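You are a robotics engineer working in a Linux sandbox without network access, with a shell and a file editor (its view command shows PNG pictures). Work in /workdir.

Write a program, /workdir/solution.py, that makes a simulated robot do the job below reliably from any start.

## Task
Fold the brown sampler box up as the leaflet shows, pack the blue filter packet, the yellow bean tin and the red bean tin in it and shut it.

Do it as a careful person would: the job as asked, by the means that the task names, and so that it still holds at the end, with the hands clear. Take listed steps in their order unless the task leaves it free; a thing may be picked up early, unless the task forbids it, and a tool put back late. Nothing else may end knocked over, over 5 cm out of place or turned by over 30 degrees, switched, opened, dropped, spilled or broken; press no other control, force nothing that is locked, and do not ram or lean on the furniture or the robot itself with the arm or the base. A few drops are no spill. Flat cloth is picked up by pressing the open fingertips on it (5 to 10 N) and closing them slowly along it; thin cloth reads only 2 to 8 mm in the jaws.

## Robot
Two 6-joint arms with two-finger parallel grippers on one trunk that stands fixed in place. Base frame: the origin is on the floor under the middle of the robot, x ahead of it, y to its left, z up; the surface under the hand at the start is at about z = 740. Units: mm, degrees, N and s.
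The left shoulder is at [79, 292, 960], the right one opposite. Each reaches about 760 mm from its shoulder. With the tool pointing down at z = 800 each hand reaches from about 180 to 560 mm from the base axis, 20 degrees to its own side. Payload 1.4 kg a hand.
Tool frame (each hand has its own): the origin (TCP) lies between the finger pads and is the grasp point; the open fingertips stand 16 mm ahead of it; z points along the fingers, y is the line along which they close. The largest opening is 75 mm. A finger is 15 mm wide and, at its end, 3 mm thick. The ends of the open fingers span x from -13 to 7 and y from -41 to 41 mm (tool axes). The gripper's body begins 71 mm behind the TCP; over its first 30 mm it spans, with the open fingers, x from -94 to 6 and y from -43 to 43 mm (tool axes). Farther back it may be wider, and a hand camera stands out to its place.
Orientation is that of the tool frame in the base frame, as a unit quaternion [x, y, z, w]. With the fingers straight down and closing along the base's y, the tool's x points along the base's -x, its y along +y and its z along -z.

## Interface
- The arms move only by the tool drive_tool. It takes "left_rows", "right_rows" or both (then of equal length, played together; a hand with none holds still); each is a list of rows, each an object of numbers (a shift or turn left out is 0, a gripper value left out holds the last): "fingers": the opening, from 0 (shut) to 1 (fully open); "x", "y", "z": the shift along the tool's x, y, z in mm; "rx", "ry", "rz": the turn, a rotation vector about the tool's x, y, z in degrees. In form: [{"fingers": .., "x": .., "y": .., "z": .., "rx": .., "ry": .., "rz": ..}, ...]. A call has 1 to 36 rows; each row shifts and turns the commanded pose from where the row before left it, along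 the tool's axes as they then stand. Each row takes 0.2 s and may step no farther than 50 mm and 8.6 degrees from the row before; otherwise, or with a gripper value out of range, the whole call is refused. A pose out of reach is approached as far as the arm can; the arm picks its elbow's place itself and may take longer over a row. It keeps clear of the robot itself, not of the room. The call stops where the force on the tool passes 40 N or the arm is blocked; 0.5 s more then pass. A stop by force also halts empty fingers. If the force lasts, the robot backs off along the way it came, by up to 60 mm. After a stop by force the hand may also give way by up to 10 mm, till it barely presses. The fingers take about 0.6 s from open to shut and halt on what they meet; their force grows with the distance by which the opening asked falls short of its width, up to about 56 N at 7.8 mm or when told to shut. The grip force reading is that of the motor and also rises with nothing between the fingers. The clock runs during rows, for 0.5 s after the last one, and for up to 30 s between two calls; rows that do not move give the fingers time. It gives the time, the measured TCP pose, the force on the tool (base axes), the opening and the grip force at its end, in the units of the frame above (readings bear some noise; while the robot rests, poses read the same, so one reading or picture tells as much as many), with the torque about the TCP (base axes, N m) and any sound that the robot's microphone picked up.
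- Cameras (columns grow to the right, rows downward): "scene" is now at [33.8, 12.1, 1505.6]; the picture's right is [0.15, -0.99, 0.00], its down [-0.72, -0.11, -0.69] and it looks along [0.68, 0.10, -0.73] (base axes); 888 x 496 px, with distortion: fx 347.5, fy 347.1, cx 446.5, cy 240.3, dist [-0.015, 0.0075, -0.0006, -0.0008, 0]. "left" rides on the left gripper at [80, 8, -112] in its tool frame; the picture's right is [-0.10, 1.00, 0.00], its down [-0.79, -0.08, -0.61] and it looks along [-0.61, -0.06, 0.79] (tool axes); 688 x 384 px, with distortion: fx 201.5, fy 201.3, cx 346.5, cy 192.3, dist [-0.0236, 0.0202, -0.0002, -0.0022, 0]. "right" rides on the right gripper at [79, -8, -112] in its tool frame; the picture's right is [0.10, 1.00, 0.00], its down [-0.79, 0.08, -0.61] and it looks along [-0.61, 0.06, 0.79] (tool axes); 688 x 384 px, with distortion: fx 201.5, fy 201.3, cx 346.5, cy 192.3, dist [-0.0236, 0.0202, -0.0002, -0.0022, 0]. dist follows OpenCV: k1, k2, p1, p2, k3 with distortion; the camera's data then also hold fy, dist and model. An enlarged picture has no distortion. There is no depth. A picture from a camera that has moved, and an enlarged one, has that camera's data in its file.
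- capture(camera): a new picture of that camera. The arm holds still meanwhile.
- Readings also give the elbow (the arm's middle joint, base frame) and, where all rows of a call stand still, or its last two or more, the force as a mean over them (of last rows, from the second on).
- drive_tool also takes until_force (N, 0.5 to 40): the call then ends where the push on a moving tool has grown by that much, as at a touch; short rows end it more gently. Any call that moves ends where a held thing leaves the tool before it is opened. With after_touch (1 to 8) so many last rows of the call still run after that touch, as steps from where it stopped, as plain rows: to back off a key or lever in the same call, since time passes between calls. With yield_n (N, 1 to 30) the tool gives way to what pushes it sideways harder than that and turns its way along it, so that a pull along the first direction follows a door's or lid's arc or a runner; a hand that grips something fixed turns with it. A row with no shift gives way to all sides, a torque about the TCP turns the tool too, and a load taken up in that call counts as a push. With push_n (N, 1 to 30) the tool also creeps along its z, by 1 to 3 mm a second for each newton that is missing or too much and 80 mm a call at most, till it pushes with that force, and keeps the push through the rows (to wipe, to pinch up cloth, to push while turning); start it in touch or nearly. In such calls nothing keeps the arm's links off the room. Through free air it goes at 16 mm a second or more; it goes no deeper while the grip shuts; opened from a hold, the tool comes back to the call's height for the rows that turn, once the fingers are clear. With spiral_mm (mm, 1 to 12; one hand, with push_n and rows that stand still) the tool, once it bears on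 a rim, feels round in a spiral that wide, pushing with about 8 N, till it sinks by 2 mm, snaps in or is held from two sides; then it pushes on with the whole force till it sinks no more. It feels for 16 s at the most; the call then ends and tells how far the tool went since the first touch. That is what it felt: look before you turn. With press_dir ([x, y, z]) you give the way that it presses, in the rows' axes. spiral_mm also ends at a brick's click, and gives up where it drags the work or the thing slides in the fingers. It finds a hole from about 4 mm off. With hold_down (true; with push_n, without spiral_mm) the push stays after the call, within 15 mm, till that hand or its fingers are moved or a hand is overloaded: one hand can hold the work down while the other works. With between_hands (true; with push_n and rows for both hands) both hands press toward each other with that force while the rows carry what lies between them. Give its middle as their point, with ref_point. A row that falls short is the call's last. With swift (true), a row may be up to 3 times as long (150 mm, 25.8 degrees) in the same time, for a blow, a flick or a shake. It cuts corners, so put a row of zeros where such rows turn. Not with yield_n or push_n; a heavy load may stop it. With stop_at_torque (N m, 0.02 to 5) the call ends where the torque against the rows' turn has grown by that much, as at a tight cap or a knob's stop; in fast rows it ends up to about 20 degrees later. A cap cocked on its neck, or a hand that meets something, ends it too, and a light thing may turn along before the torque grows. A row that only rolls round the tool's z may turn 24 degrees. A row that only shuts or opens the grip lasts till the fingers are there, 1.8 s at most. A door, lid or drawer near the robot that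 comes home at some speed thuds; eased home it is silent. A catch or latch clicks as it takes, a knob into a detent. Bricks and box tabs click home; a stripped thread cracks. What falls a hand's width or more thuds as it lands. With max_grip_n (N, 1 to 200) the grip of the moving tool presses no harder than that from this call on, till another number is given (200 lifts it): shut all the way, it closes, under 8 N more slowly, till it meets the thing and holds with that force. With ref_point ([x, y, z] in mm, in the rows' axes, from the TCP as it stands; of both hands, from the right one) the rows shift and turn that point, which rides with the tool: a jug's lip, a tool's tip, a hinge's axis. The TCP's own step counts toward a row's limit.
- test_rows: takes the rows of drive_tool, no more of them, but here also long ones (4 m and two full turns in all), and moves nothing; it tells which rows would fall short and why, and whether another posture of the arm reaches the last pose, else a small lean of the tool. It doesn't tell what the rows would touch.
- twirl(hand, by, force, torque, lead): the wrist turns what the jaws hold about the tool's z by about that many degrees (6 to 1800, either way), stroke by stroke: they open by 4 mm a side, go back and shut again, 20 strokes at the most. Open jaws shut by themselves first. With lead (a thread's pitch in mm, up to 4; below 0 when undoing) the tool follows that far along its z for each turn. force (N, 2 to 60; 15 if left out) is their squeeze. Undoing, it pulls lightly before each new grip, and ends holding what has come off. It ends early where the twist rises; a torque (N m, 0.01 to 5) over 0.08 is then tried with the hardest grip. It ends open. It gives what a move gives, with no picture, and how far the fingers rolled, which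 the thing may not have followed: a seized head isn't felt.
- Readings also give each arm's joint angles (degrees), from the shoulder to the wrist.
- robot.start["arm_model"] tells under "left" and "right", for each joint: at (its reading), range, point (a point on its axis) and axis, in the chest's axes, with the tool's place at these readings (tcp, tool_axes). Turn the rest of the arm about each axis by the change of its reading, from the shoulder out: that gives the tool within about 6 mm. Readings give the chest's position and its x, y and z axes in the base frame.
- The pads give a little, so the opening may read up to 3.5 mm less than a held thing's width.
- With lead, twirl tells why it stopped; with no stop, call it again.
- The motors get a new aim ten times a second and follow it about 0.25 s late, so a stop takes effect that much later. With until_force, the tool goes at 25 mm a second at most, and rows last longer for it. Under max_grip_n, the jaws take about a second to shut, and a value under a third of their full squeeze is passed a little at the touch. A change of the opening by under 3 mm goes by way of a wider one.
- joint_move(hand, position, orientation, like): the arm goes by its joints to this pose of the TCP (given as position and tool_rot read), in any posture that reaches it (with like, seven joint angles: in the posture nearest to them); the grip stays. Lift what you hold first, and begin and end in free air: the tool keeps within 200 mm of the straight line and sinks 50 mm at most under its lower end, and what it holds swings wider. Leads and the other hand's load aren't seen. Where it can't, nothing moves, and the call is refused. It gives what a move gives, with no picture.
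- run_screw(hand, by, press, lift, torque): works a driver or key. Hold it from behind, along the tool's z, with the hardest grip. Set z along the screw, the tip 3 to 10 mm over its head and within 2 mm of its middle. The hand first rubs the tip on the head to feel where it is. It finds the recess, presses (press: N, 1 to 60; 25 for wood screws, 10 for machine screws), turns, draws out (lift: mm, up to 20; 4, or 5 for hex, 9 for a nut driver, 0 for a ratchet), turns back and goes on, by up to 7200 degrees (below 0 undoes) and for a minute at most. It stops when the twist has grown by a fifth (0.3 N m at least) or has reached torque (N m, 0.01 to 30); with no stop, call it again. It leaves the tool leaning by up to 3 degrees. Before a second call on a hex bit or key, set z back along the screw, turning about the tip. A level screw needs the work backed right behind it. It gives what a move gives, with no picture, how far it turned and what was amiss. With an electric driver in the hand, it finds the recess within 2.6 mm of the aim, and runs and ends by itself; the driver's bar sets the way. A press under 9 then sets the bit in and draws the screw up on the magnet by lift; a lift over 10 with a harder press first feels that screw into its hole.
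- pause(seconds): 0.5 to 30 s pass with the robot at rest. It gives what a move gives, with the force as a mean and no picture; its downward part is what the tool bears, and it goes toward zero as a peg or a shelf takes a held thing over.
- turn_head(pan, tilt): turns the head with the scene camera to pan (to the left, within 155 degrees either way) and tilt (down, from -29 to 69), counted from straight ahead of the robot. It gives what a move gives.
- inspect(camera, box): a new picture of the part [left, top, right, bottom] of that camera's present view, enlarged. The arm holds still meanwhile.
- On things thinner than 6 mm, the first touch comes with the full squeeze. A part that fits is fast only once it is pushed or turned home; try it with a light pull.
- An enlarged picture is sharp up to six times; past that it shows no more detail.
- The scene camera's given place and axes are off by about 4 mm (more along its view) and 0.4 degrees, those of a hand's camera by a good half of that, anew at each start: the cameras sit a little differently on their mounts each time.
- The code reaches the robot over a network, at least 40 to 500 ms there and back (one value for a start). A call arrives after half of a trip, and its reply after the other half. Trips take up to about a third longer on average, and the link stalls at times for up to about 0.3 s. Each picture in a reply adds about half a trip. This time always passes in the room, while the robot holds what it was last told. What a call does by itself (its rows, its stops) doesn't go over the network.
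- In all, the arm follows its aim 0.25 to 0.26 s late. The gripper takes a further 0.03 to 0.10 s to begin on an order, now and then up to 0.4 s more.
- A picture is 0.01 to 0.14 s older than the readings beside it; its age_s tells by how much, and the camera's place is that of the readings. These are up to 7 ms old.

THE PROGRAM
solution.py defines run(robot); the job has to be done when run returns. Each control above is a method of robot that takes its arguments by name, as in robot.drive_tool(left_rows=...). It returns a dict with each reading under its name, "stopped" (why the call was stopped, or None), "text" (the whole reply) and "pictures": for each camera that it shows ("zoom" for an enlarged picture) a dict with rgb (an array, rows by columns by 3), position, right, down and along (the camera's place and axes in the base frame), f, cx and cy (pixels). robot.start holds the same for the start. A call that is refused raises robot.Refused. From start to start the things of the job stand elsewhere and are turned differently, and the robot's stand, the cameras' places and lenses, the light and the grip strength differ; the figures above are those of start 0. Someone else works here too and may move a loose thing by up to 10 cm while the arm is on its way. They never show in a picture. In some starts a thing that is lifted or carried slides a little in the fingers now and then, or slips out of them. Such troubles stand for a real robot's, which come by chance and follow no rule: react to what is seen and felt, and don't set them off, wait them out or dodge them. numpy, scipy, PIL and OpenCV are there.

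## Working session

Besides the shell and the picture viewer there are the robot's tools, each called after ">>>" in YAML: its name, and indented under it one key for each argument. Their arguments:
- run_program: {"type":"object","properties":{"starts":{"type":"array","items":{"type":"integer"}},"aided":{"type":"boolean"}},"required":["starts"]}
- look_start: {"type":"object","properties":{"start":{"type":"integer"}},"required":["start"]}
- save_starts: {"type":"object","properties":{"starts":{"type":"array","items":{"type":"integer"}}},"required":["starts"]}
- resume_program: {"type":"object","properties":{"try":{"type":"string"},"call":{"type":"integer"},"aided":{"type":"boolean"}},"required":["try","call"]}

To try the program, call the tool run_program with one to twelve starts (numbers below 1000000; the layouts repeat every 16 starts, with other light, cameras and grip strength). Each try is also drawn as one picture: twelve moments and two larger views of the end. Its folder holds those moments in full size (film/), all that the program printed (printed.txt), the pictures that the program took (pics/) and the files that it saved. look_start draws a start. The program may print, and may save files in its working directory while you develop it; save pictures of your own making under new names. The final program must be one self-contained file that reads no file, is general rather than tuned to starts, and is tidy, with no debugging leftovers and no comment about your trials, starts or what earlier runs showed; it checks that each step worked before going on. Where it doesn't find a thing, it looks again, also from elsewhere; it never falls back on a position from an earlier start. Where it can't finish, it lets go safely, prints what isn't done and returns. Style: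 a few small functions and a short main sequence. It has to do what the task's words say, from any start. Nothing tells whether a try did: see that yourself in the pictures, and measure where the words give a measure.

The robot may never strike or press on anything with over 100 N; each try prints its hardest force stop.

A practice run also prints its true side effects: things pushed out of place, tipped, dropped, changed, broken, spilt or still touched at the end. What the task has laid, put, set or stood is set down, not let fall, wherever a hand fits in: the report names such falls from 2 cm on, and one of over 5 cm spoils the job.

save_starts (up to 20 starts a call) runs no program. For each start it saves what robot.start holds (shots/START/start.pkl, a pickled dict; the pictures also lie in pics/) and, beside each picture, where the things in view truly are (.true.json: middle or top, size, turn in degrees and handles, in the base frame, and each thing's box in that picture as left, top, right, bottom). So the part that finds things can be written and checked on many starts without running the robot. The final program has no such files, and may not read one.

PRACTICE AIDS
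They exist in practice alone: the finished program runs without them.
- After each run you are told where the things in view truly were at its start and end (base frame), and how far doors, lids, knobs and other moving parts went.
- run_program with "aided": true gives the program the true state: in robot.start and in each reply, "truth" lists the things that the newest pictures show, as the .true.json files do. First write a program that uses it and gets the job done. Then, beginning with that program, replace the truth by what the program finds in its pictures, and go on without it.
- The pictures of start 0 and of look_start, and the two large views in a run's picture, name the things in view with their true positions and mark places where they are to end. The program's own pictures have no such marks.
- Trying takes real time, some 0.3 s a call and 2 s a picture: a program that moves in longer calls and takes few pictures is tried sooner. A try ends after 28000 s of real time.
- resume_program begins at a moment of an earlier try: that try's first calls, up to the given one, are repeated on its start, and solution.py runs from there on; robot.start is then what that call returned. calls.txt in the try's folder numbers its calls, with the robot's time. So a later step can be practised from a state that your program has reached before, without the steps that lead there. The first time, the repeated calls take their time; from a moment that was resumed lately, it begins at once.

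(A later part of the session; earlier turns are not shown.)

```bash
cd /workdir; python3 summ.py 052 | cut -c1-700; for s in 4 1; do echo == $s; grep -n -B7 "TROUBLE" runs/052_start$s/log.txt | cut -c1-210 | head -34; done
```

```text
start0 sett-y sett-b sett-r plac ^nw9 ^nw23 nw=47 nw=82 ^fw15 ^fw27 fw=88 ^I6 ^I11 ^I15 ^I18 ffe=85 nfe=86 F57/81/12 F57/81/12!((left hand): force on tool) F89/75/96 nbe=85 fbe=89 movi ^nwi0 ^nwi16 ^nwi32 nwi=66 nwi=93 ^fwi7 ^fwi26 fwi=94 ^flap16 ^flap29 flap=100 lift:B16/L-1/f100 rais:B40/L0/f100 pack-b pack-y pack-r shut:B85/L69/f99 GIVEUP
start1 sett-y sett-b sett-r plac ^nw0!((right hand): force on too) ^nw15 ^nw28 nw=47 plac nw=87 ^fw16 ^fw29 fw=90 ^I6 ^I14 ^I21 ffe=86 nfe=86 F90/79/100 nbe=76 fbe=89 movi ^nwi0 ^nwi0 ^nwi17 ^nwi33 nwi=92 ^fwi10 ^fwi30 fwi=92 ^flap8 ^flap29 flap=80 lift:B3/L8/f80 lift:B10/L10/f80 lift:B14/L8/f80 rais:B10/L21/f80 rais:B11/L23/f77 GIVEUP
start2 sett-y sett-r sett-b plac ^nw10 ^nw24 nw=48 nw=82 ^fw16 ^fw29 fw=88 ^I6 ^I13 ^I19 ffe=87 nfe=84 F52/31/71 F52/32/71 F52/32/71!((left hand): force on tool) F52/32/72 GIVEUP
start3 sett-r sett-y sett-b plac ^nw15 ^nw28 nw=48 nw=88 ^fw17 ^fw30 fw=90 ^I7 ^I15 ^I24 ffe=86 nfe=86 F90/70/109 nbe=87 fbe=89 movi ^nwi4 ^nwi8 ^nwi28 nwi=94 ^fwi14 ^fwi32 fwi=94 ^flap6 ^flap28 flap=101 lift:B16/L-1/f101 rais:B40/L0/f101 pack-b pack-y pack-r shut:B45/L38/f94!((right hand): force on too) GIVEUP
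start4 sett-y sett-b sett-r plac ^nw4 ^nw17 ^nw26 nw=47 nw=87 ^fw17 ^fw31 fw=88 ^I0!((right hand): force on too) ^I1 ^I1!((right hand): force on too) ^I1!((right hand): force on too) ^I1!((right hand): force on too) ^I1!((right hand): force on too) ^I1!((right hand): force on too) ^I1 GIVEUP
start6 sett-y sett-r sett-b sett-b plac ^nw15 ^nw28 nw=47 nw=88 ^fw16 ^fw29 fw=90 ^I8 ^I16 ^I24 ffe=87 nfe=85 F90/81/98 nbe=83 fbe=89 movi ^nwi0!((right hand): force on too) ^nwi11 ^nwi11!((right hand): force on too) ^nwi30 nwi=81 ^fwi19 ^fwi34 fwi=81 ^flap21 ^flap36 flap=77 lift:B14/L-2/f77 rais:B39/L0/f77 pack-b pack-y!((left hand): force on tool) pack-y pack-r shut:B37/L16/f77!((right hand): force on too) GIVEUP
start8 sett-r sett-y!(yellow bean tin is not in) sett-y sett-b plac ^nw4 ^nw5 ^nw21 ^nw31 nw=48 nw=85 ^fw16 ^fw29 fw=88 ^I7 ^I13 ^I18 ffe=-14 ffe=81 nfe=87 F96/7/13 F96/7/13 F96/7/13 F96/7/13 GIVEUP
start9 sett-b sett-r sett-y plac ^nw0 ^nw0 ^nw13 ^nw23 nw=48 nw=87 ^fw16 ^fw30 fw=88 ^I8 ^I12 ^I17 ffe=84 nfe=86 F90/80/99 nbe=86 fbe=89 movi ^nwi0!((right hand): force on too) ^nwi19 ^nwi33 nwi=56 nwi=93 ^fwi8 ^fwi28 fwi=93 ^flap12 ^flap31 flap=77 lift:B15/L-2/f77 rais:B40/L0/f77 pack-b pack-y pack-r shut:B87/L65/f77 GIVEUP
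start10 sett-y sett-b sett-r plac ^fw0 ^fw0 ^fw0 ^fw8 ^fw23 fw=48 ^nw8 ^nw20 ^nw31 nw=31!(near wall is not in finger) nw=85 fw=88 ^I5 ^I12 ^I16 ^I22 ffe=85 nfe=85 F52/33/68 F52/33/71 F52/33/72 F52/33/72 GIVEUP
start11 sett-r sett-b sett-b!(blue filter packet is not) sett-b sett-b plac ^nw3 ^nw10 ^nw18 ^nw20 ^nw24 nw=24!(near wall is not in finger) plac!((right hand): force on too) plac ^nw43 nw=49 nw=88 ^fw16 ^fw28 fw=90 ^I1 ^I2 ^I7 ^I15 ^I21 ffe=87 nfe=87 F90/80/99 nbe=85 fbe=89 movi ^nwi16 ^nwi32 nwi=94 ^fwi10 ^fwi29 fwi=95 ^flap20 ^flap33 flap=81 lift:B15/L-1/f81 rais:B40/L0/f81 pack-b pack-y pack-r!(red bean tin is not in fin) pack-r shut:B88/L94/f85
start12 sett-y sett-r sett-b plac ^nw17 ^nw29 nw=48 nw=87 ^fw17 ^fw31 fw=89 ^I7 ^I16 ^I25 ffe=87 nfe=85 F90/80/99 nbe=84 fbe=89 movi ^nwi20 ^nwi33 nwi=93 ^fwi13 ^fwi13 ^fwi31 fwi=96 ^flap13 ^flap32 flap=67 lift:B15/L-2/f67 rais:B40/L0/f67 pack-b pack-y pack-r shut:B85/L69/f-3 GIVEUP
start14 sett-y sett-r sett-b plac ^nw4 ^nw20 ^nw31 nw=46 nw=86 ^fw16 ^fw30 fw=88 ^I7 ^I14 ^I20 ffe=87 nfe=86 F90/78/101 nbe=83 fbe=89 movi ^nwi0!((right hand): force on too) ^nwi5 ^nwi26 nwi=66 nwi=94 ^fwi10 ^fwi29 fwi=91 ^flap9 ^flap29 flap=78 lift:B17/L-1/f78 rais:B40/L0/f78 pack-b pack-y pack-r shut:B47/L43/f70!((right hand): force on too) GIVEUP
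== 4
171-210    .pinch:14 r tip [-46.5 173.1   0.5] e [-1.5 -0.6  2. ] 2.6 F [-2 -2  3] w 74.6 g 0.2
172-211    .pinch:14 r tip [-47.4 172.8   0.8] e [-2.4 -1.   4.3] 2.5 F [-4 -5  5] w 74.6 g 0.6
173-212    .pinch:14 r tip [-46.6 173.5   1.7] e [-1.6 -0.2  7.3] 2.6 F [-1  0  6] w 74.6 g 0.6
174-213    .pinch:14 r tip [-45.9 172.2   3. ] e [-0.9 -1.5  1.2] 2.5 F [ 1  3 26] w 74.5 g 0.1
175-214    .pinch:15 r tip [-46.1 172.    2.7] e [-1.1 -1.8  1. ] 2.5 F [ 0  2 25] w 74.1 g 13.2
176-215   TEXT ['stopped in row 5 (right hand): the force on the tool passed its limit at 46 N (the readings are from after the stop); the commanded pose is now the measured one']
177-215    .pinch:25 r tip [-32.  185.4  28.8] e [0. 0. 0.] 0.0 F [-1 -4  8] w 67.9 g 0.1
178:215 TROUBLE stopped in row 5 (right hand): the force on the tool passed its limit at 46 N (the readings are from after the stop); the commanded pose is now the me
--
195-235    .pinch:13 r tip [-48.1 172.1   8.3] e [-3.1 -1.6 -0.2] 3.7 F [-4 -5  0] w 74.9 g 0.1
196-236    .pinch:14 r tip [-47.  173.1   1.2] e [-2.  -0.6  2.7] 3.9 F [-3 -4  2] w 74.9 g 0.0
197-237    .pinch:14 r tip [-47.1 173.4   1.8] e [-2.1 -0.3  5.4] 3.9 F [-2 -4  6] w 74.9 g 0.0
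198-238    .pinch:14 r tip [-44.8 172.3   3.3] e [ 0.2 -1.4  1.5] 4.0 F [ 1  2 25] w 74.8 g 0.1
199-239    .pinch:15 r tip [-44.5 170.7   2.9] e [ 0.5 -3.   1.1] 3.8 F [ 1  1 25] w 72.7 g 14.4
200-240   TEXT ['stopped in row 5 (right hand): the force on the tool passed its limit at 43 N (the readings are from after the stop); the commanded pose is now the measured one']
201-240    .pinch:25 r tip [-30.9 180.9  27.4] e [0. 0. 0.] 0.0 F [-4 -2  0] w 62.2 g 0.1
202:240 TROUBLE stopped in row 5 (right hand): the force on the tool passed its limit at 43 N (the readings are from after the stop); the commanded pose is now the me
--
208-248   SEE r nw=86 fw=88 nfe=-11 ffe=-13 nbe=-11 fbe=-13 T=1 | [416.6 -92.4] -2 moved [-0.3  0.1  0.1]
209-249    .pinch:13 r tip [-46.8 172.3   9.1] e [-1.8 -1.4  0.7] 3.3 F [2 1 0] w 74.8 g 0.1
210-250    .pinch:14 r tip [-45.  174.7   3.9] e [-0.   1.   5.4] 4.3 F [4 4 5] w 74.8 g 0.1
211-251    .pinch:14 r tip [-44.4 173.5   4.1] e [ 0.6 -0.2  0.2] 4.1 F [ 0  2 24] w 74.8 g 0.0
212-252    .pinch:15 r tip [-44.5 172.3   3.6] e [ 0.5 -1.3 -0.3] 3.6 F [ 2  3 23] w 73.3 g 8.2
213-253   TEXT ['stopped in row 5 (right hand): the force on the tool passed its limit at 44 N (the readings are from after the stop); the commanded pose is now the measured one']
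214-253    .pinch:25 r tip [-25.1 191.8  39.4] e [0. 0. 0.] 0.0 F [-3 -2  6] w 65.5 g 0.0
215:253 TROUBLE stopped in row 5 (right hand): the force on the tool passed its limit at 44 N (the readings are from after the stop); the commanded pose is now the me
--
222-262    .pinch:13 r tip [-46.7 173.7  11.4] e [-1.7 -0.   3. ] 6.3 F [-1 -1  0] w 75.1 g 0.0
223-263    .pinch:14 r tip [-46.4 173.8  -0.9] e [-1.4  0.1  0.6] 5.0 F [2 2 0] w 75.1 g 0.0
224-264    .pinch:14 r tip [-41.8 178.9   5. ] e [3.2 5.2 8.6] 6.5 F [4 4 7] w 74.9 g 0.0
225-265    .pinch:14 r tip [-35.1 183.5  12.2] e [9.9 9.8 7.2] 9.2 F [ 1  2 29] w 74.3 g 0.1
226-266    .pinch:15 r tip [-44.  165.8   4.5] e [ 1.  -7.9 -0.5] 5.1 F [ 2  0 23] w 50.3 g 1.9
227-267   TEXT ['stopped in row 5 (right hand): the force on the tool passed its limit at 43 N (the readings are from after the stop); the commanded pose is now the measured one']
228-267    .pinch:25 r tip [-30.2 178.8  23.7] e [0. 0. 0.] 0.0 F [-4 -2  0] w 46.4 g 0.0
== 1
67-89    .pinch:13 r tip [-109.2  -54.3   10.4] e [-0.2  0.7  1.9] 0.3 F [ 0 -1  1] w 74.8 g 0.0
68-90    .pinch:14 r tip [-109.5  -55.1   -0.2] e [-0.5 -0.1  1.4] 0.2 F [-1 -1  2] w 74.8 g 0.2
69-91    .pinch:14 r tip [-109.7  -55.6   -2. ] e [-0.6 -0.6  1.6] 0.2 F [0 0 4] w 74.8 g 0.0
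70-92    .pinch:14 r tip [-109.3  -54.8   -1.3] e [-0.3  0.2  4.3] 0.2 F [-2  0  8] w 74.6 g 0.1
71-93    .pinch:14 r tip [-109.8  -52.9   -0.7] e [-0.8  2.1  0.6] 0.5 F [ 1  0 24] w 74.6 g 0.1
72-94   TEXT ['stopped in row 1 (right hand): the force on the tool passed its limit at 40 N (the readings are from after the stop); the commanded pose is now the measured one']
73-94    .pinch:15 r tip [-110.1  -54.7   -0.9] e [0. 0. 0.] 0.0 F [1 3 5] w 63.9 g 2.2
74:94 TROUBLE stopped in row 1 (right hand): the force on the tool passed its limit at 40 N (the readings are from after the stop); the commanded pose is now the me
```

```bash
cd /workdir; for s in 4 12 11 9 10; do echo == $s; awk '/STEP lifting/{n=$4" "$5" "$6} /pinch:14/{a=$0} /pinch:15/{split(a,A,"F"); sub(/.*tip/,"",a); b=$0; sub(/.*F \[/,"",b); printf "%s | %s | %s", n, substr(a,1,60), b; f=1} /SEE/{if(f){s=$0; sub(/\|.*/,"",s); sub(/.*SEE r/,"",s); print " ->", substr(s,length(s)-24); f=0}} /TROUBLE/{if(f){print " TROUBLE"; f=0}}' runs/052_start$s/log.txt | cut -c1-160 | head -16; done
```

```text
== 4
the near wall |  [-109.4  -54.    -2.2] e [-0.4  1.   0.2] 0.1 F [ 1 -1 24]  | -1  1 24] w 66.3 g 10.3 ->  nw=4 
the near wall |  [-108.   -53.8   -1.8] e [0.9 1.2 0.4] 0.2 F [-3  2 21] w 7 |  1  1 20] w 64.8 g 8.4 ->  nw=17 
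the near wall |  [-106.3  -53.3   -1.8] e [0.5 1.7 1. ] 0.3 F [ 1  3 28] w 7 | -3  2 26] w 67.2 g 11.2 ->  nw=26 
the far wall |  [109.9 -61.6  -0.1] e [ 0.9 -1.6  2. ] 0.1 F [-4 -2 26] w 7 |  3 -1 28] w 69.1 g 8.1 -> 86 fw=17 nfe=-11 nbe=-11 
the far wall |  [107.8 -60.1   0.6] e [ 1.  -0.1  0.9] 0.5 F [-1 -2 26] w 7 |  4  0 24] w 69.9 g 10.7 -> 86 fw=31 nfe=-11 nbe=-11 
the inner wall |  [-45.9 172.2   3. ] e [-0.9 -1.5  1.2] 2.5 F [ 1  3 26] w 7 |  0  2 25] w 74.1 g 13.2 TROUBLE
the inner wall |  [-45.  173.3   3.5] e [-0.  -0.4  0.7] 4.1 F [-1  2 25] w 7 |  1  3 24] w 71.1 g 12.9 -> =-13 nbe=-11 fbe=-13 T=1 
the inner wall |  [-44.8 172.3   3.3] e [ 0.2 -1.4  1.5] 4.0 F [ 1  2 25] w 7 |  1  1 25] w 72.7 g 14.4 TROUBLE
the inner wall |  [-44.4 173.5   4.1] e [ 0.6 -0.2  0.2] 4.1 F [ 0  2 24] w 7 |  2  3 23] w 73.3 g 8.2 TROUBLE
the inner wall |  [-35.1 183.5  12.2] e [9.9 9.8 7.2] 9.2 F [ 1  2 29] w 74.3 |  2  0 23] w 50.3 g 1.9 TROUBLE
the inner wall |  [-43.9 172.9   5.3] e [ 1.1 -0.9  2.7] 6.2 F [ 2  4 25] w 7 |  2 -1 23] w 49.5 g 8.1 TROUBLE
the inner wall |  [-44.  173.2   5.3] e [ 1.  -0.5  3.3] 6.0 F [ 1  1 29] w 7 |  1 -1 27] w 49.7 g 4.5 TROUBLE
the inner wall |  [-37.8 178.9   8.2] e [7.2 5.2 5.1] 9.4 F [ 0  1 27] w 74.4 |  1  2 26] w 48.6 g 0.2 -> =-13 nbe=-11 fbe=-13 T=1 
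== 12
the near wall |  [-108.8  -55.2   -2.1] e [ 0.2 -0.2 -0.1] 0.2 F [-3 -2 19]  | -3 -2 19] w 67.4 g 13.4 ->  nw=17 
the near wall |  [-105.2  -56.    -2.2] e [ 1.6 -1.  -0.2] 0.5 F [-3 -1 24]  | -1  0 18] w 67.5 g 12.7 ->  nw=29 
the far wall |  [110.7 -58.8  -0.5] e [1.6 1.2 2. ] 0.3 F [-2 -1 25] w 74.9 |  2  0 26] w 69.0 g 13.5 -> 86 fw=17 nfe=-12 nbe=-12 
the far wall |  [108.  -58.2   0.1] e [1.2 1.8 0.4] 0.4 F [ 1  1 24] w 74.6 |  3  2 23] w 68.8 g 14.4 -> 86 fw=31 nfe=-12 nbe=-12 
the inner wall |  [-43.3 175.5   2. ] e [1.7 1.8 1.3] 0.9 F [ 3  2 24] w 75.0 |  0  0 25] w 68.2 g 10.6 ->  nbe=-12 fbe=-20 T=2 I=5 
the inner wall |  [-44.8 174.7   2.4] e [0.2 1.3 2.8] 0.7 F [ 1 -1 25] w 74.5 |  3  2 24] w 69.7 g 13.2 -> nbe=-12 fbe=-20 T=3 I=13 
the inner wall |  [-43.7 173.3   2.2] e [1.3 1.8 2.1] 0.7 F [ 1  0 26] w 74.6 |  2  2 25] w 66.9 g 10.9 -> nbe=-12 fbe=-20 T=3 I=22 
the near wing |  [ -95.9 -264.6   -2.1] e [ 0.3  0.4 -0.3] 0.4 F [-3  0 20]  |  0 -1 19] w 68.1 g 11.0 -> 89 nwi=20 F=90 T=80 I=99 
the near wing |  [ -91.3 -266.2   -1.8] e [ 2.2 -1.2  0. ] 0.6 F [-3 -1 25]  | -6 -4 23] w 70.3 g 8.2 -> 89 nwi=33 F=90 T=80 I=99 
the far wing |  [  97.6 -269.5   -1.5] e [ 1.4 -1.5  1.8] 0.4 F [ 3 -1 25]  |  3 -1 25] w 66.6 g 10.6 -> 92 fwi=13 F=90 T=80 I=99 
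the far wing |  [  96.1 -267.8   -1.5] e [1.  0.2 2.2] 0.2 F [-4  0 26] w 7 |  3  0 26] w 67.3 g 11.4 -> 92 fwi=13 F=90 T=80 I=99 
the far wing |  [  95.6 -268.1   -1.2] e [ 0.6 -0.1  2.4] 0.5 F [ 4 -1 26]  |  3 -1 25] w 67.3 g 11.0 -> 92 fwi=31 F=90 T=80 I=99 
the lid flap |  [ -17.4 -331.6   -0.8] e [ 2.6 -1.5  1.8] 0.6 F [ 0  0 28]  |  1  0 25] w 68.6 g 10.1 -> 6 F=90 T=80 I=99 flap=13 
the lid flap |  [ -16.8 -330.4   -1.1] e [ 3.2 -1.4  1.1] 0.9 F [ 2  0 25]  |  2  0 23] w 67.4 g 10.4 -> 6 F=90 T=80 I=99 flap=32 
== 11
the near wall |  [-110.2  -52.4    1.8] e [-1.2  2.6  2.7] 0.6 F [-1  0 27]  | -2  0 25] w 63.6 g 10.0 ->  nw=3 
the near wall |  [-109.4  -52.9    1.5] e [-0.5  2.1  2.1] 0.6 F [ 2  1 25]  | -1  1 25] w 65.0 g 10.2 ->  nw=10 
the near wall |  [-108.7  -52.6    1.5] e [-0.5  2.4  2.5] 0.4 F [-1  0 27]  | -4  1 26] w 65.5 g 10.6 ->  nw=18 
the near wall |  [-106.5  -52.7    1.5] e [0.1 2.3 0.8] 0.7 F [ 0  1 25] w 7 | -1  0 25] w 63.1 g 8.0 ->  nw=20 
the near wall |  [-105.3  -52.1    1.5] e [0.5 2.9 0.7] 0.9 F [ 1  1 25] w 7 |  0 -1 26] w 64.3 g 10.9 ->  nw=24 
the near wall |  [-95.8 -53.    0.9] e [-1.2  2.   2.1] 0.3 F [ 3  2 25] w 7 | -2  0 25] w 46.3 g 4.8 ->  nw=43 
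the far wall |  [109.  -59.4  -0.6] e [-0.   0.6  1.2] 0.3 F [ 2  1 25] w 7 | -2  1 25] w 68.2 g 8.7 -> 88 fw=16 nfe=-14 nbe=-14 
the far wall |  [108.2 -59.2  -0.4] e [1.2 0.8 1.4] 0.4 F [ 5  2 24] w 74.7 |  0  1 25] w 67.3 g 11.6 -> 87 fw=28 nfe=-14 nbe=-14 
the inner wall |  [-44.1 176.1   2.4] e [0.9 2.3 2.6] 0.6 F [-1 -1 26] w 74.0 |  0  0 26] w 69.2 g 8.0 -> =-24 nbe=-14 fbe=-24 T=1 
the inner wall |  [-43.4 176.1   2.3] e [ 1.6  2.4 -0.1] 0.8 F [-1  0 23] w 7 |  1  0 24] w 69.1 g 8.8 -> =-24 nbe=-14 fbe=-24 T=2 
the inner wall |  [-44.2 177.    3.1] e [0.8 3.3 2.1] 0.7 F [-1 -1 26] w 74.4 |  1  0 24] w 70.4 g 7.7 ->  nbe=-14 fbe=-24 T=4 I=3 
the inner wall |  [-44.1 175.3   3. ] e [0.9 2.1 0.9] 0.7 F [ 0  1 24] w 74.9 |  2  3 24] w 69.9 g 10.8 ->  nbe=-14 fbe=-24 T=6 I=9 
the inner wall |  [-44.  174.7   2.9] e [1.  2.9 1.8] 0.7 F [ 0 -1 24] w 74.6 |  1  1 23] w 70.7 g 7.3 -> nbe=-14 fbe=-24 T=7 I=14 
the near wing |  [ -95.6 -264.8   -2.5] e [0.6 0.2 0.3] 0.3 F [-3 -1 23] w 7 | -1  0 20] w 66.6 g 7.2 -> 89 nwi=16 F=90 T=80 I=99 
the near wing |  [ -93.8 -266.4   -2.5] e [ 0.7 -1.4  0.4] 0.3 F [-3 -2 23]  | -2 -1 23] w 65.7 g 13.0 -> 89 nwi=32 F=90 T=80 I=99 
the far wing |  [  98.  -268.7   -0.8] e [ 1.7 -0.7  1.1] 0.2 F [-4  0 25]  |  2 -1 23] w 68.9 g 8.0 -> 94 fwi=10 F=90 T=80 I=99 
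== 9
the near wall |  [-111.5   57.7    2.3] e [-2.4  2.7  1.8] 0.9 F [ 0  1 26]  | -1  2 25] w 65.3 g 7.9 ->   
the near wall |  [-111.    59.     2.8] e [-1.9  4.   1. ] 1.0 F [ 0  3 23]  | -1  0 25] w 65.5 g 9.5 ->   
the near wall |  [-111.3   58.5    2.9] e [-2.3  3.5  1.1] 1.1 F [ 0  3 24]  | -2  0 23] w 63.2 g 11.0 ->  nw=13 
the near wall |  [-109.5   58.1    2.6] e [-1.9  3.1  0.6] 1.1 F [ 1  3 24]  | -2 -1 24] w 62.7 g 11.4 ->  nw=23 
the far wall |  [106.1 -60.2  -2.1] e [-2.9 -0.2  0.5] 0.9 F [-4  0 23] w 7 |  4  3 24] w 67.9 g 7.4 -> 87 fw=16 nfe=-12 nbe=-12 
the far wall |  [106.  -59.5  -2.1] e [-1.1  0.5  2.8] 0.3 F [-5 -1 27] w 7 |  2  2 25] w 70.5 g 7.7 -> 86 fw=30 nfe=-12 nbe=-12 
the inner wall |  [-44.4 177.    1.1] e [0.6 3.3 2.6] 0.6 F [-1 -2 26] w 75.0 |  1  2 24] w 70.4 g 7.5 ->  nbe=-12 fbe=-15 T=5 I=3 
the inner wall |  [-44.3 175.4   1. ] e [0.7 2.3 3.1] 0.8 F [ 0 -1 26] w 74.6 |  2  3 24] w 71.2 g 7.5 ->  nbe=-12 fbe=-14 T=8 I=4 
the inner wall |  [-43.8 173.6   0.4] e [1.2 1.2 2.1] 0.6 F [ 3  4 25] w 74.5 |  0  1 26] w 70.1 g 8.0 -> nbe=-12 fbe=-14 T=10 I=7 
the near wing |  [ -97.  -264.9   -0.3] e [-0.8  0.1 -0.1] 0.5 F [ 0  0 24]  | -3  0  6] w 71.8 g 0.0 TROUBLE
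the near wing |  [ -97.2 -264.6   -0.4] e [-1.   0.4 -0.6] 0.3 F [ 3  0 20]  |  0  2 22] w 68.3 g 9.1 -> 89 nwi=19 F=90 T=81 I=98 
the near wing |  [ -95.5 -266.2   -0.5] e [-1.6 -1.2 -0.8] 0.6 F [ 1  0 21]  | -1  0 23] w 67.5 g 10.7 -> 89 nwi=33 F=90 T=81 I=98 
the far wing |  [  91.2 -269.1   -2.9] e [-5.  -1.1 -1.4] 1.1 F [-5  0 22]  |  2  0 21] w 65.8 g 12.7 -> =93 fwi=8 F=90 T=81 I=98 
the far wing |  [  92.3 -270.3   -2. ] e [-3.5 -2.3 -0.4] 1.0 F [-1  0 23]  |  2  0 21] w 66.6 g 7.5 -> 93 fwi=28 F=90 T=81 I=98 
the lid flap |  [ -16.9 -332.1   -1.2] e [ 3.1 -2.   0.9] 1.0 F [ 3  1 24]  |  0 -1 24] w 67.5 g 9.9 -> 3 F=90 T=81 I=98 flap=12 
the lid flap |  [ -17.7 -330.7   -1.5] e [ 2.3 -1.5  0.8] 0.7 F [ 0  1 25]  |  3  0 23] w 67.3 g 7.4 -> 3 F=90 T=81 I=98 flap=31 
== 10
the far wall |  [110.9 -54.8   0.7] e [1.9 0.2 1.3] 0.6 F [-3  0 27] w 74.7 |  2  2 24] w 69.8 g 9.3 ->   
the far wall |  [110.2 -54.5   0.5] e [1.2 0.5 1.3] 0.5 F [-5  0 25] w 74.6 |  2  1 22] w 68.0 g 7.7 ->   
the far wall |  [110.8 -54.3   0.3] e [1.8 0.7 1. ] 0.6 F [-5  0 25] w 74.3 |  1 -1 24] w 69.0 g 9.8 ->   
the far wall |  [110.6 -56.    0.8] e [ 1.5 -1.   1.7] 0.6 F [-4 -1 25] w 7 |  1  1 23] w 68.9 g 7.9 ->  fw=8 
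the far wall |  [110.5 -54.6   0.5] e [2.  0.4 1.7] 0.6 F [-2  0 25] w 74.5 |  2  1 25] w 68.1 g 8.5 ->  fw=23 
the near wall |  [-109.2  -53.8    0.8] e [-0.2  1.2  0.1] 0.2 F [-1  1 18]  | -2  4 17] w 64.4 g 11.7 ->  nw=8 fw=47 
the near wall |  [-107.9  -53.1    0.6] e [ 0.6  1.9 -0.1] 0.1 F [ 0  1 17]  | -2  1 16] w 63.9 g 9.2 ->  nw=20 fw=47 
the near wall |  [-105.6  -52.7    0.8] e [0.1 2.3 0.2] 0.3 F [-1  2 24] w 7 | -1  1 22] w 64.0 g 11.0 ->  nw=31 fw=47 
the inner wall |  [-44.  176.3   2.8] e [1.  2.6 0. ] 0.9 F [-2  0 23] w 74.7 |  1  1 22] w 67.7 g 9.9 -> 3 nbe=-8 fbe=-13 T=3 I=2 
the inner wall |  [-43.6 176.1   2.5] e [ 1.4  2.6 -0.2] 0.8 F [-1 -3 22] w 7 |  2  2 22] w 65.1 g 10.9 -> 3 nbe=-8 fbe=-13 T=5 I=7 
the inner wall |  [-43.4 175.    3. ] e [1.6 2.6 1.5] 1.0 F [ 1  0 23] w 74.6 |  2  2 23] w 67.3 g 8.9 ->  nbe=-8 fbe=-13 T=4 I=12 
the inner wall |  [-44.  173.5   2.6] e [1.  2.1 1. ] 0.9 F [ 0 -3 23] w 74.8 |  2  1 23] w 69.2 g 9.6 ->  nbe=-8 fbe=-13 T=5 I=17 
```

```bash
cd /workdir; for s in 12 2 10 0; do echo == $s; awk '/STEP locking the front wall 0/{f=1} f&&/STEP/&&!/wall 0/{exit} f&&(/roll_front|raise_front|SEE|TEXT/)' runs/052_start$s/log.txt | cut -c1-150 | sed 's/_front//; s/  */ /g' | head -21; done
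```

```text
== 12
258 SEE l nw=87 fw=90 nfe=85 ffe=87 nbe=-12 fbe=-20 T=3 I=22 | [398.3 -93.3] 1 moved [0. 0. 0.]
259 .roll:7 l tip [ -0.9 213.2 6.8] e [-0.9 -0.4 -0.5] 0.4 F [-1 -1 1] w 0.1 g 46.1
260 .roll:8 l tip [ -1. 214.1 -0.8] e [-1. 0.5 -0.1] 0.5 F [-2 0 2] w 0.1 g 46.1
261 .roll:8 l tip [ -0.3 213.4 -2.6] e [-0.3 -0.2 0.1] 0.5 F [-2 0 2] w 0.1 g 45.8
262 .roll:8 l tip [ 0. 213.1 -2.4] e [ 0. -0.5 2.3] 0.3 F [-1 2 6] w 0.1 g 46.2
263 .raise:7 l tip [ -0.8 172.8 41.1] e [-0.8 3. -4.8] 1.0 F [ 0 1 -2] w 0.1 g 46.3
264 .raise:11 l tip [-0.6 96.8 54.6] e [-0.6 1.7 -0.9] 0.3 F [-2 3 3] w 20.1 g 0.1
265 .raise:13 l tip [-1. 89.2 53.3] e [-1. 3.2 -0.3] 0.7 F [-3 9 9] w 20.4 g 0.5
266 .raise:14 l tip [-0.4 89.3 54.3] e [-0.4 -1.9 1.7] 1.2 F [-1 4 5] w 20.8 g 0.5
267 .roll:11 l tip [-0.5 87.5 52.3] e [-0.5 -0.8 3.9] 1.0 F [-1 5 15] w 20.9 g 2.9
268 .roll:12 l tip [-0.4 84.8 47.8] e [-0.4 -1.6 6.9] 2.0 F [-2 8 22] w 21.1 g 3.9
269 .roll:13 l tip [ 0.1 72.6 21.7] e [ 0.1 -3.2 0.2] 1.0 F [ 1 -2 3] w 38.0 g 0.3
270 .roll:15 l tip [ 2.3 78.9 18. ] e [ 2.3 -3.6 4.7] 1.0 F [ 2 -1 6] w 23.6 g 2.3
271 .roll:16 l tip [ 0.8 84. 17.9] e [ 0.8 -4. 2.5] 1.0 F [ 3 -4 3] w 9.2 g 4.6
272 .roll:17 l tip [ 1. 85.5 17.2] e [ 1. -2.5 1.9] 0.7 F [ 3 -3 2] w 8.6 g 59.2
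273 TEXT ['heard: click, click']
273 .roll:18 l tip [ 0.9 86.1 15.5] e [ 0.9 -1.9 3.1] 0.6 F [-2 2 10] w 9.5 g 6.4
274 .roll:19 l tip [-0.3 88.4 16.3] e [-0.3 0.4 -2.1] 0.4 F [ 2 -2 -1] w 28.7 g 0.0
275 .roll:20 l tip [-0.8 91.5 90.5] e [-0.8 0.5 -2.8] 0.5 F [ 1 0 -1] w 45.4 g 0.2
277 SEE l nw=89 fw=90 nfe=90 ffe=90 nbe=-12 fbe=-20 F=90 T=80 I=99 | [398.3 -93.3] 1 moved [0. 0. 0.]
== 2
251 SEE l nw=82 fw=88 nfe=84 ffe=87 fbe=-13 T=4 I=15 | [ 397.4 -108.6] 1 moved [0. 0. 0.]
252 .roll:7 l tip [ -0.1 215.4 7.5] e [-0.1 1.8 0.2] 0.6 F [-2 0 2] w 0.0 g 44.7
253 .roll:8 l tip [ -0.3 214.3 -0.8] e [-0.3 0.7 -0.1] 0.5 F [-2 1 2] w 0.0 g 44.9
254 .roll:8 l tip [ 0.5 214.2 -2.4] e [0.5 0.6 0.3] 0.5 F [-1 0 2] w 0.0 g 44.3
255 .roll:8 l tip [ 0.5 213.6 -2. ] e [0.5 0. 2.7] 0.4 F [-2 3 6] w 0.0 g 44.7
256 .raise:7 l tip [ -1.5 177.2 44.9] e [-1.5 2.3 -4.8] 0.9 F [ 2 2 -1] w 0.0 g 44.3
257 .raise:11 l tip [-0.5 97.6 54.7] e [-0.5 2.6 -1.2] 0.5 F [-2 3 2] w 20.0 g 0.0
258 .raise:13 l tip [-0.9 89.8 53.3] e [-0.9 3.8 -0.7] 0.6 F [-4 10 10] w 19.9 g 0.1
259 .raise:14 l tip [ 0.6 91. 54.5] e [ 0.6 -0.2 1.5] 0.9 F [1 5 7] w 20.6 g 0.7
260 .roll:11 l tip [ 0.6 87.9 52. ] e [ 0.6 -0.4 3.2] 0.7 F [ 0 5 16] w 20.8 g 2.8
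261 .roll:12 l tip [ 0.2 87.1 49.3] e [0.2 0.6 8. ] 2.2 F [-2 15 26] w 21.1 g 2.7
262 .roll:13 l tip [ 3.9 71.6 45.5] e [ 3.9 -4.2 23.9] 2.0 F [-2 6 28] w 37.3 g 0.0
263 TEXT ['stopped in row 4 (left hand): the held thing left the tool; the commanded pose is now the measured one']
264 TEXT ['stopped in row 1 (left hand): the held thing left the tool; the commanded pose is now the measured one']
265 .roll:15 l tip [ 3.3 79.4 16.9] e [ 3.3 -3.1 3.4] 1.1 F [ 2 -3 3] w 22.0 g 4.8
266 TEXT ['stopped in row 3 (left hand): the held thing left the tool; the commanded pose is now the measured one']
267 .roll:16 l tip [ 3.6 85. 15.4] e [ 3.6 -3. -0.1] 1.0 F [-2 2 0] w 11.6 g 5.3
268 .roll:17 l tip [ 3.6 86.2 15.3] e [ 3.6 -1.8 -0.2] 0.8 F [ 0 -2 0] w 8.5 g 43.3
269 .roll:18 l tip [ 3.4 85.7 15.7] e [ 3.4 -2.3 3.2] 0.9 F [-3 1 8] w 8.5 g 43.3
270 .roll:19 l tip [ 3.1 82.9 17.9] e [ 3.1 -5.1 -0.5] 1.4 F [ 0 -2 -1] w 28.7 g 1.2
271 .roll:20 l tip [-1.4 90.4 91.9] e [-1.4 -0.6 -1.6] 0.5 F [-2 3 -1] w 45.7 g 0.0
== 10
317 SEE l nw=86 fw=88 nfe=85 ffe=85 nbe=-8 fbe=-13 T=5 I=17 | [ 377.4 -116.8] -2 moved [-0. 0.2 -0. ]
318 .roll:7 l tip [ -0.6 214. 8. ] e [-0.6 0.4 0.7] 0.3 F [-1 0 2] w 0.1 g 43.4
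319 .roll:8 l tip [ -0.3 214.1 0.2] e [-0.3 0.5 0.9] 0.3 F [-2 1 1] w 0.1 g 43.6
320 .roll:8 l tip [ -0.3 213.6 -1.8] e [-0.3 0. 0.9] 0.3 F [-2 1 2] w 0.1 g 43.6
321 .roll:8 l tip [ -0.2 213.3 -2. ] e [-0.2 -0.3 2.7] 0.3 F [-1 1 3] w 0.1 g 43.8
322 .roll:8 l tip [ -0.6 212.3 -1.7] e [-0.6 -1.2 5. ] 1.0 F [-2 3 6] w 0.1 g 43.4
323 .raise:7 l tip [ -0.2 174.1 44.9] e [-0.2 1.8 -3.2] 1.0 F [ 0 2 -5] w 0.1 g 44.2
324 .raise:11 l tip [-0.7 95.5 54.9] e [-0.7 0.4 -1.2] 0.3 F [-4 4 4] w 19.8 g 0.0
325 .raise:13 l tip [-0.1 89.5 53.9] e [-0.1 3.5 -0.3] 0.4 F [0 7 6] w 20.0 g 0.4
326 .raise:14 l tip [ 0. 90.7 53.9] e [ 0. -0.5 0.7] 1.2 F [-1 3 4] w 19.8 g 0.8
327 .roll:11 l tip [ 1.4 88.2 53.8] e [ 1.4 -0.1 4.8] 1.2 F [ 0 6 18] w 20.3 g 3.5
328 .roll:12 l tip [ 1.2 86. 49.5] e [ 1.2 -0.5 8. ] 2.0 F [-1 8 21] w 21.3 g 3.1
329 .roll:13 l tip [ 1.7 73.2 24.3] e [ 1.7 -2.6 2.6] 0.8 F [ 2 -1 2] w 38.2 g 1.3
330 .roll:15 l tip [ 2.1 80.6 16.4] e [ 2.1 -1.9 2.8] 0.5 F [ 1 -1 3] w 23.4 g 1.0
331 TEXT ['stopped in row 3 (left hand): the held thing left the tool; the commanded pose is now the measured one']
332 .roll:16 l tip [ 2.3 86.6 15.9] e [ 2.3 -1.4 0.4] 0.5 F [ 1 -2 1] w 9.5 g 3.6
333 .roll:17 l tip [ 2.4 86.9 15.8] e [ 2.4 -1.1 0.3] 0.6 F [-1 1 0] w 8.3 g 57.0
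334 .roll:18 l tip [ 3.6 86. 17.1] e [ 3.6 -2. 4.5] 0.7 F [ 0 -1 11] w 8.6 g 10.0
335 .roll:19 l tip [ 1.8 83.5 16. ] e [ 1.8 -4.5 -2.5] 0.7 F [ 1 -2 -1] w 27.9 g 1.0
336 .roll:20 l tip [-1.1 91. 90.4] e [-1.1 0. -3.1] 0.8 F [ 0 -1 -1] w 44.9 g 0.0
338 SEE l nw=86 fw=88 nfe=85 ffe=86 nbe=-8 fbe=-13 F=52 T=33 I=68 | [ 377.8 -116.6] -2 moved [ 0.4 0.2 -0.1]
== 0
279 SEE l nw=82 fw=88 nfe=86 ffe=85 fbe=-13 T=9 I=9 | [ 422.2 -122.3] -1 moved [0. 0. 0.]
280 .roll:7 l tip [ -1.1 213.3 7.3] e [-1.1 -0.2 -0. ] 0.1 F [-1 0 3] w 0.0 g 43.4
281 .roll:8 l tip [ -1.2 214.2 -0.6] e [-1.2 0.7 0.1] 0.3 F [-2 0 3] w 0.0 g 43.2
282 .roll:8 l tip [ -1.5 213.9 -2.1] e [-1.5 0.3 0.6] 0.3 F [-3 1 3] w 0.0 g 43.4
283 .roll:8 l tip [ -1.5 213. -1.9] e [-1.5 -0.6 2.8] 0.7 F [-2 2 4] w 0.0 g 43.4
284 .roll:8 l tip [ -1.3 212.4 -2.1] e [-1.3 -1.2 4.6] 1.3 F [-3 3 6] w 0.0 g 43.0
285 .raise:7 l tip [ -1. 177. 44.4] e [-1. 2. -5.1] 0.6 F [ 0 0 -4] w 0.0 g 43.5
286 .raise:11 l tip [-0.9 98.1 54.9] e [-0.9 3. -0.8] 0.2 F [-2 3 1] w 19.7 g 0.0
287 .raise:13 l tip [-0.5 88.9 53.8] e [-0.5 2.8 0.1] 0.4 F [-2 9 10] w 20.1 g 0.7
288 .raise:14 l tip [-0.6 90.3 54.4] e [-0.6 -0.9 1.7] 1.3 F [-1 3 4] w 19.6 g 0.4
289 .roll:11 l tip [ 0.2 88.9 53.3] e [0.2 0.6 4.7] 1.6 F [-1 4 16] w 20.2 g 3.5
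290 .roll:12 l tip [ 0.1 80.7 50.4] e [ 0.1 -5.8 9.4] 3.0 F [-1 5 19] w 21.7 g 4.7
291 .roll:13 l tip [ 0.6 68.7 25.3] e [ 0.6 -7.1 3.8] 2.0 F [-4 3 4] w 37.9 g 1.3
292 .roll:15 l tip [ 2.6 74.3 26.6] e [ 2.6 -8.2 13.2] 2.1 F [-1 1 14] w 24.8 g 12.7
293 .roll:16 l tip [ 1.4 79.6 27.3] e [ 1.4 -8.4 11.9] 2.3 F [ 1 0 11] w 19.0 g 54.8
294 .roll:17 l tip [ 1.6 79.9 27.4] e [ 1.6 -8.1 12. ] 2.3 F [ 0 1 12] w 18.7 g 54.2
295 .roll:18 l tip [ 2.7 79.4 23.9] e [ 2.7 -8.6 11.5] 2.6 F [ 0 1 16] w 22.3 g 9.0
296 .roll:19 l tip [ 0.3 84.8 17.6] e [ 0.3 -3.2 -0.8] 1.3 F [ 0 -1 -1] w 28.1 g 0.7
297 .roll:20 l tip [-1.8 90.2 90.4] e [-1.8 -0.8 -3. ] 0.6 F [ 1 -1 -3] w 45.3 g 0.0
299 SEE l nw=67 fw=71 nfe=98 ffe=99 fbe=-11 F=57 T=81 I=12 | [ 422.6 -122.4] -0 moved [ 0.4 -0.2 0.3]
```

```bash
cd /workdir; for s in 0 2 8 10 12 6; do echo == $s; awk '/STEP folding the (near|far) wall/{f=1} /STEP lifting the inner/{exit} f&&(/fold:(1[5-9]|2[0-9])/||/TEXT/){print} f&&/SEE/{s=$0} /STEP folding the far wall/{print s} END{print s}' runs/052_start$s/log.txt | cut -c1-130 | sed 's/  */ /g' | grep -v "fold:20"; done; echo; for s in 1 6 3; do awk '/STEP folding the near back ear/{f=1} /STEP folding the far back/{exit} f&&(/turn_ear/||/SEE/)' runs/052_start$s/log.txt | cut -c1-130 | sed 's/  */ /g'; done
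```

```text
== 0
137 TEXT ['stopped in row 1 (left hand): the force on the tool passed its limit at 40 N (the readings are from after the stop); 
138 .fold:15 r tip [-87.6 -56.1 37.8] e [-1.1 -1.1 -1.6] 0.4 F [-1 1 -2] w 28.0 g 0.2
139 .fold:17 r tip [-35.6 -52.9 20.7] e [ 4.7 2.1 -0.9] 1.0 F [-2 0 10] w 28.4 g 1.5
143 SEE r nw=82 fw=1 | [ 441.4 -100.2] -1 moved [10.8 -1.5 0.4]
188 .fold:15 r tip [ 92.6 -58.7 39.9] e [6.1 1.3 0.5] 1.3 F [ 5 1 -2] w 28.0 g 0.7
189 .fold:17 r tip [ 42.7 -60.1 22.4] e [ 2.5 -0.1 0.8] 0.8 F [ 4 -2 16] w 28.2 g 2.0
193 SEE r nw=81 fw=88 ffe=-13 fbe=-13 | [421.7 -99.3] -2 moved [ 2.6 -0. 0.1]
== 2
136 TEXT ['stopped in row 1 (left hand): the force on the tool passed its limit at 40 N (the readings are from after the stop); 
137 .fold:15 r tip [-88.4 -56.4 37.3] e [-1.9 -1.4 -2.1] 0.6 F [-1 1 -2] w 28.2 g 0.5
138 .fold:17 r tip [-38.7 -53.6 20.1] e [ 1.6 1.4 -1.5] 0.7 F [-3 0 10] w 28.5 g 0.8
142 SEE r nw=82 fw=1 | [418.4 -96.7] 0 moved [12.8 -1.1 0. ]
185 .fold:15 r tip [ 91.3 -59.3 39.1] e [ 4.8 0.7 -0.3] 1.2 F [ 5 1 -2] w 28.0 g 0.6
186 .fold:17 r tip [ 42.1 -59.8 24.4] e [1.9 0.2 2.7] 0.6 F [ 2 0 17] w 28.5 g 1.6
190 SEE r nw=81 fw=88 ffe=-14 fbe=-13 | [398.2 -97.1] 1 moved [-1. -0.5 -0.6]
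== 8
163 TEXT ['left hand out of reach, approached as far as the arm can: row 4 (row 4: the arm would meet the other arm; short by 26
169 .fold:15 r tip [-91.1 -56.4 37.4] e [-4.6 -1.4 -2. ] 0.9 F [-1 0 -3] w 28.3 g 0.1
170 .fold:17 r tip [-41. -54.5 23. ] e [-0.8 0.5 1.4] 0.2 F [-2 0 14] w 28.6 g 1.2
174 SEE r nw=85 fw=1 nfe=-8 nbe=-8 | [430.6 -98.3] -2 moved [ 0.2 -0.5 0.1]
221 .fold:15 r tip [ 92.1 -59. 38.7] e [ 5.6 1. -0.7] 1.0 F [ 6 1 -1] w 28.2 g 1.0
222 .fold:17 r tip [ 42.9 -60.2 23. ] e [ 2.6 -0.2 1.4] 0.8 F [ 3 -1 15] w 28.1 g 2.0
226 SEE r nw=85 fw=88 nfe=-8 ffe=-13 nbe=-8 fbe=-13 | [423.3 -96.8] -2 moved [ 0.4 -0. 0.1]
== 10
188 TEXT ['stopped in row 5 (right hand): the held thing left the tool; the commanded pose is now the measured one']
214 .fold:15 r tip [-90.9 -56.5 38.5] e [-4.4 -1.5 -0.9] 0.7 F [-2 1 -3] w 28.2 g 0.6
215 .fold:17 r tip [-41.8 -54.2 22.6] e [-1.5 0.8 1. ] 0.5 F [-5 0 15] w 28.2 g 1.2
219 SEE r nw=85 fw=46 nfe=-8 nbe=-8 | [385.8 -99.8] -2 moved [-0. -0. -0.]
237 .fold:15 r tip [ 91.7 -60.7 38.3] e [ 5.2 -0.7 -1.1] 1.2 F [ 5 2 -2] w 28.7 g 0.7
238 .fold:17 r tip [ 42.3 -61.6 21.3] e [ 2. -1.6 -0.3] 0.9 F [ 4 -1 15] w 28.8 g 2.2
242 SEE r nw=85 fw=88 nfe=-8 ffe=-13 nbe=-8 fbe=-13 | [378.6 -99.3] -3 moved [-1. 0.1 -0.5]
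== 12
129 TEXT ['left hand out of reach, approached as far as the arm can: row 4 (row 4: the arm would meet the other arm; short by 24
135 .fold:15 r tip [-90.8 -57.8 39.2] e [-4.3 -2.8 -0.2] 0.8 F [-2 1 -2] w 28.5 g 0.8
136 .fold:17 r tip [-37.3 -54.2 25.3] e [3. 0.8 3.7] 0.6 F [-3 0 17] w 28.7 g 1.3
140 SEE r nw=87 fw=1 nfe=-12 nbe=-12 | [418.8 -94.8] 1 moved [ 0.6 -0.6 0.1]
184 .fold:15 r tip [ 91.4 -59.7 38.8] e [ 4.9 0.3 -0.6] 0.8 F [ 5 0 -1] w 28.1 g 0.8
185 .fold:17 r tip [ 40.7 -60.5 24.7] e [ 0.4 -0.5 3. ] 0.3 F [ 3 0 18] w 28.1 g 1.1
189 SEE r nw=86 fw=89 nfe=-12 ffe=-20 nbe=-12 fbe=-20 | [398.7 -94. ] 1 moved [ 0.6 0. -0.1]
== 6
139 .fold:15 r tip [-92.1 -56.9 37.9] e [-5.6 -1.9 -1.5] 1.4 F [-1 -1 -2] w 28.0 g 0.8
140 .fold:17 r tip [-37.9 -54.7 24.9] e [2.4 0.3 3.3] 0.5 F [-2 2 18] w 28.4 g 1.9
144 SEE r nw=88 fw=1 nfe=-14 nbe=-14 | [411.6 -97.9] -0 moved [-0.1 -1.1 0.4]
191 .fold:15 r tip [ 90.6 -60. 38. ] e [ 4.1 -0. -1.4] 0.9 F [ 6 1 -2] w 28.2 g 0.5
192 .fold:17 r tip [ 37.8 -60.6 23.5] e [-2.4 -0.6 1.9] 0.8 F [ 4 -1 18] w 28.6 g 1.2
196 SEE r nw=87 fw=90 nfe=-14 ffe=-23 nbe=-14 fbe=-23 | [394.2 -97.3] -0 moved [-0.2 -0.2 -0.1]

317 SEE r nw=89 fw=89 nfe=90 ffe=90 nbe=-12 fbe=-23 F=90 T=80 I=101 | [ 415.7 -104.4] 0 moved [ 0. 0. -0.1]
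318 .turn_ear:17 r tip [ -93.9 -136.8 25.8] e [-0.4 0.9 0.8] 0.3 F [-1 0 1] w 37.9 g 0.0
319 .turn_ear:22 r tip [-68.1 -42.2 24. ] e [-6. 0.1 -1. ] 1.5 F [-1 -1 0] w 16.0 g 0.5
321 .turn_ear:24 r tip [-41.2 -84.7 35.2] e [ 0.4 1.1 -0.8] 0.4 F [ 2 1 -1] w 15.9 g 0.0
322 .turn_ear:25 r tip [-38.5 -83.9 35.5] e [ 3.1 1.9 -0.5] 0.7 F [0 1 1] w 2.5 g 11.4
323 .turn_ear:26 r tip [-34.2 -81.1 29.4] e [ 7.4 4.7 11.4] 1.8 F [-3 0 22] w 3.1 g 11.1
324 .turn_ear:27 r tip [-36.3 -84.7 93.3] e [ 0.3 0.9 -1.7] 0.4 F [ 0 2 -2] w 20.4 g 0.0
326 SEE r nw=91 fw=89 nfe=90 ffe=90 nbe=76 fbe=-23 F=90 T=80 I=100 | [410.4 -99.8] -2 moved [-5.3 4.6 -2.5]
289 SEE r nw=89 fw=90 nfe=90 ffe=90 nbe=-14 fbe=-23 F=90 T=81 I=99 | [ 394.4 -108.4] -0 moved [ 0. 0. -0.1]
290 .turn_ear:17 r tip [ -93.1 -138.3 26.4] e [ 0.4 -0.6 1.4] 0.3 F [0 1 1] w 37.9 g 0.1
291 .turn_ear:22 r tip [-64.2 -40.7 23.9] e [-2.1 1.6 -1.1] 1.1 F [3 0 0] w 16.6 g 5.3
294 .turn_ear:24 r tip [-42.8 -84.4 35.7] e [-1.3 1.4 -0.3] 0.6 F [-2 0 -1] w 15.5 g 0.1
295 .turn_ear:25 r tip [-41.2 -83.8 36.1] e [0.4 2.1 0.1] 0.5 F [2 1 0] w 2.7 g 11.8
296 .turn_ear:26 r tip [-36.8 -83.7 23.8] e [4.8 2.1 5.8] 1.2 F [-2 0 15] w 2.8 g 9.9
297 .turn_ear:27 r tip [-38.4 -85.8 92.3] e [-1.8 -0.2 -2.7] 0.4 F [ 0 0 -2] w 19.9 g 0.0
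299 SEE r nw=91 fw=90 nfe=90 ffe=90 nbe=83 fbe=-23 F=90 T=81 I=99 | [ 391.2 -106.3] -2 moved [-3.3 2.1 -1.6]
282 SEE r nw=88 fw=88 nfe=90 ffe=90 nbe=-14 fbe=-25 F=90 T=71 I=109 | [ 399.5 -101.8] -4 moved [-0. -0. -0.]
283 .turn_ear:17 r tip [ -93.7 -137.4 26.3] e [-0.2 0.3 1.3] 0.1 F [-1 1 2] w 37.8 g 0.0
284 .turn_ear:22 r tip [-61.5 -41.7 25. ] e [0.6 0.5 0. ] 1.0 F [6 0 0] w 16.4 g 2.4
287 .turn_ear:24 r tip [-43. -84.9 33.4] e [-1.5 1. -2.6] 0.5 F [3 2 0] w 16.1 g 0.0
288 .turn_ear:25 r tip [-43. -85.7 33.8] e [-1.4 0.2 -2.2] 0.2 F [1 1 0] w 2.8 g 9.0
289 .turn_ear:26 r tip [-38.7 -84.2 23.5] e [2.9 1.7 5.5] 0.8 F [-1 0 16] w 2.9 g 10.0
290 .turn_ear:27 r tip [-37.7 -85. 93.3] e [-1.1 0.6 -1.7] 0.3 F [ 1 1 -2] w 19.7 g 0.1
292 SEE r nw=91 fw=88 nfe=90 ffe=90 nbe=87 fbe=-25 F=90 T=71 I=109 | [397. -99.1] -6 moved [-2.7 2.6 -2. ]
```

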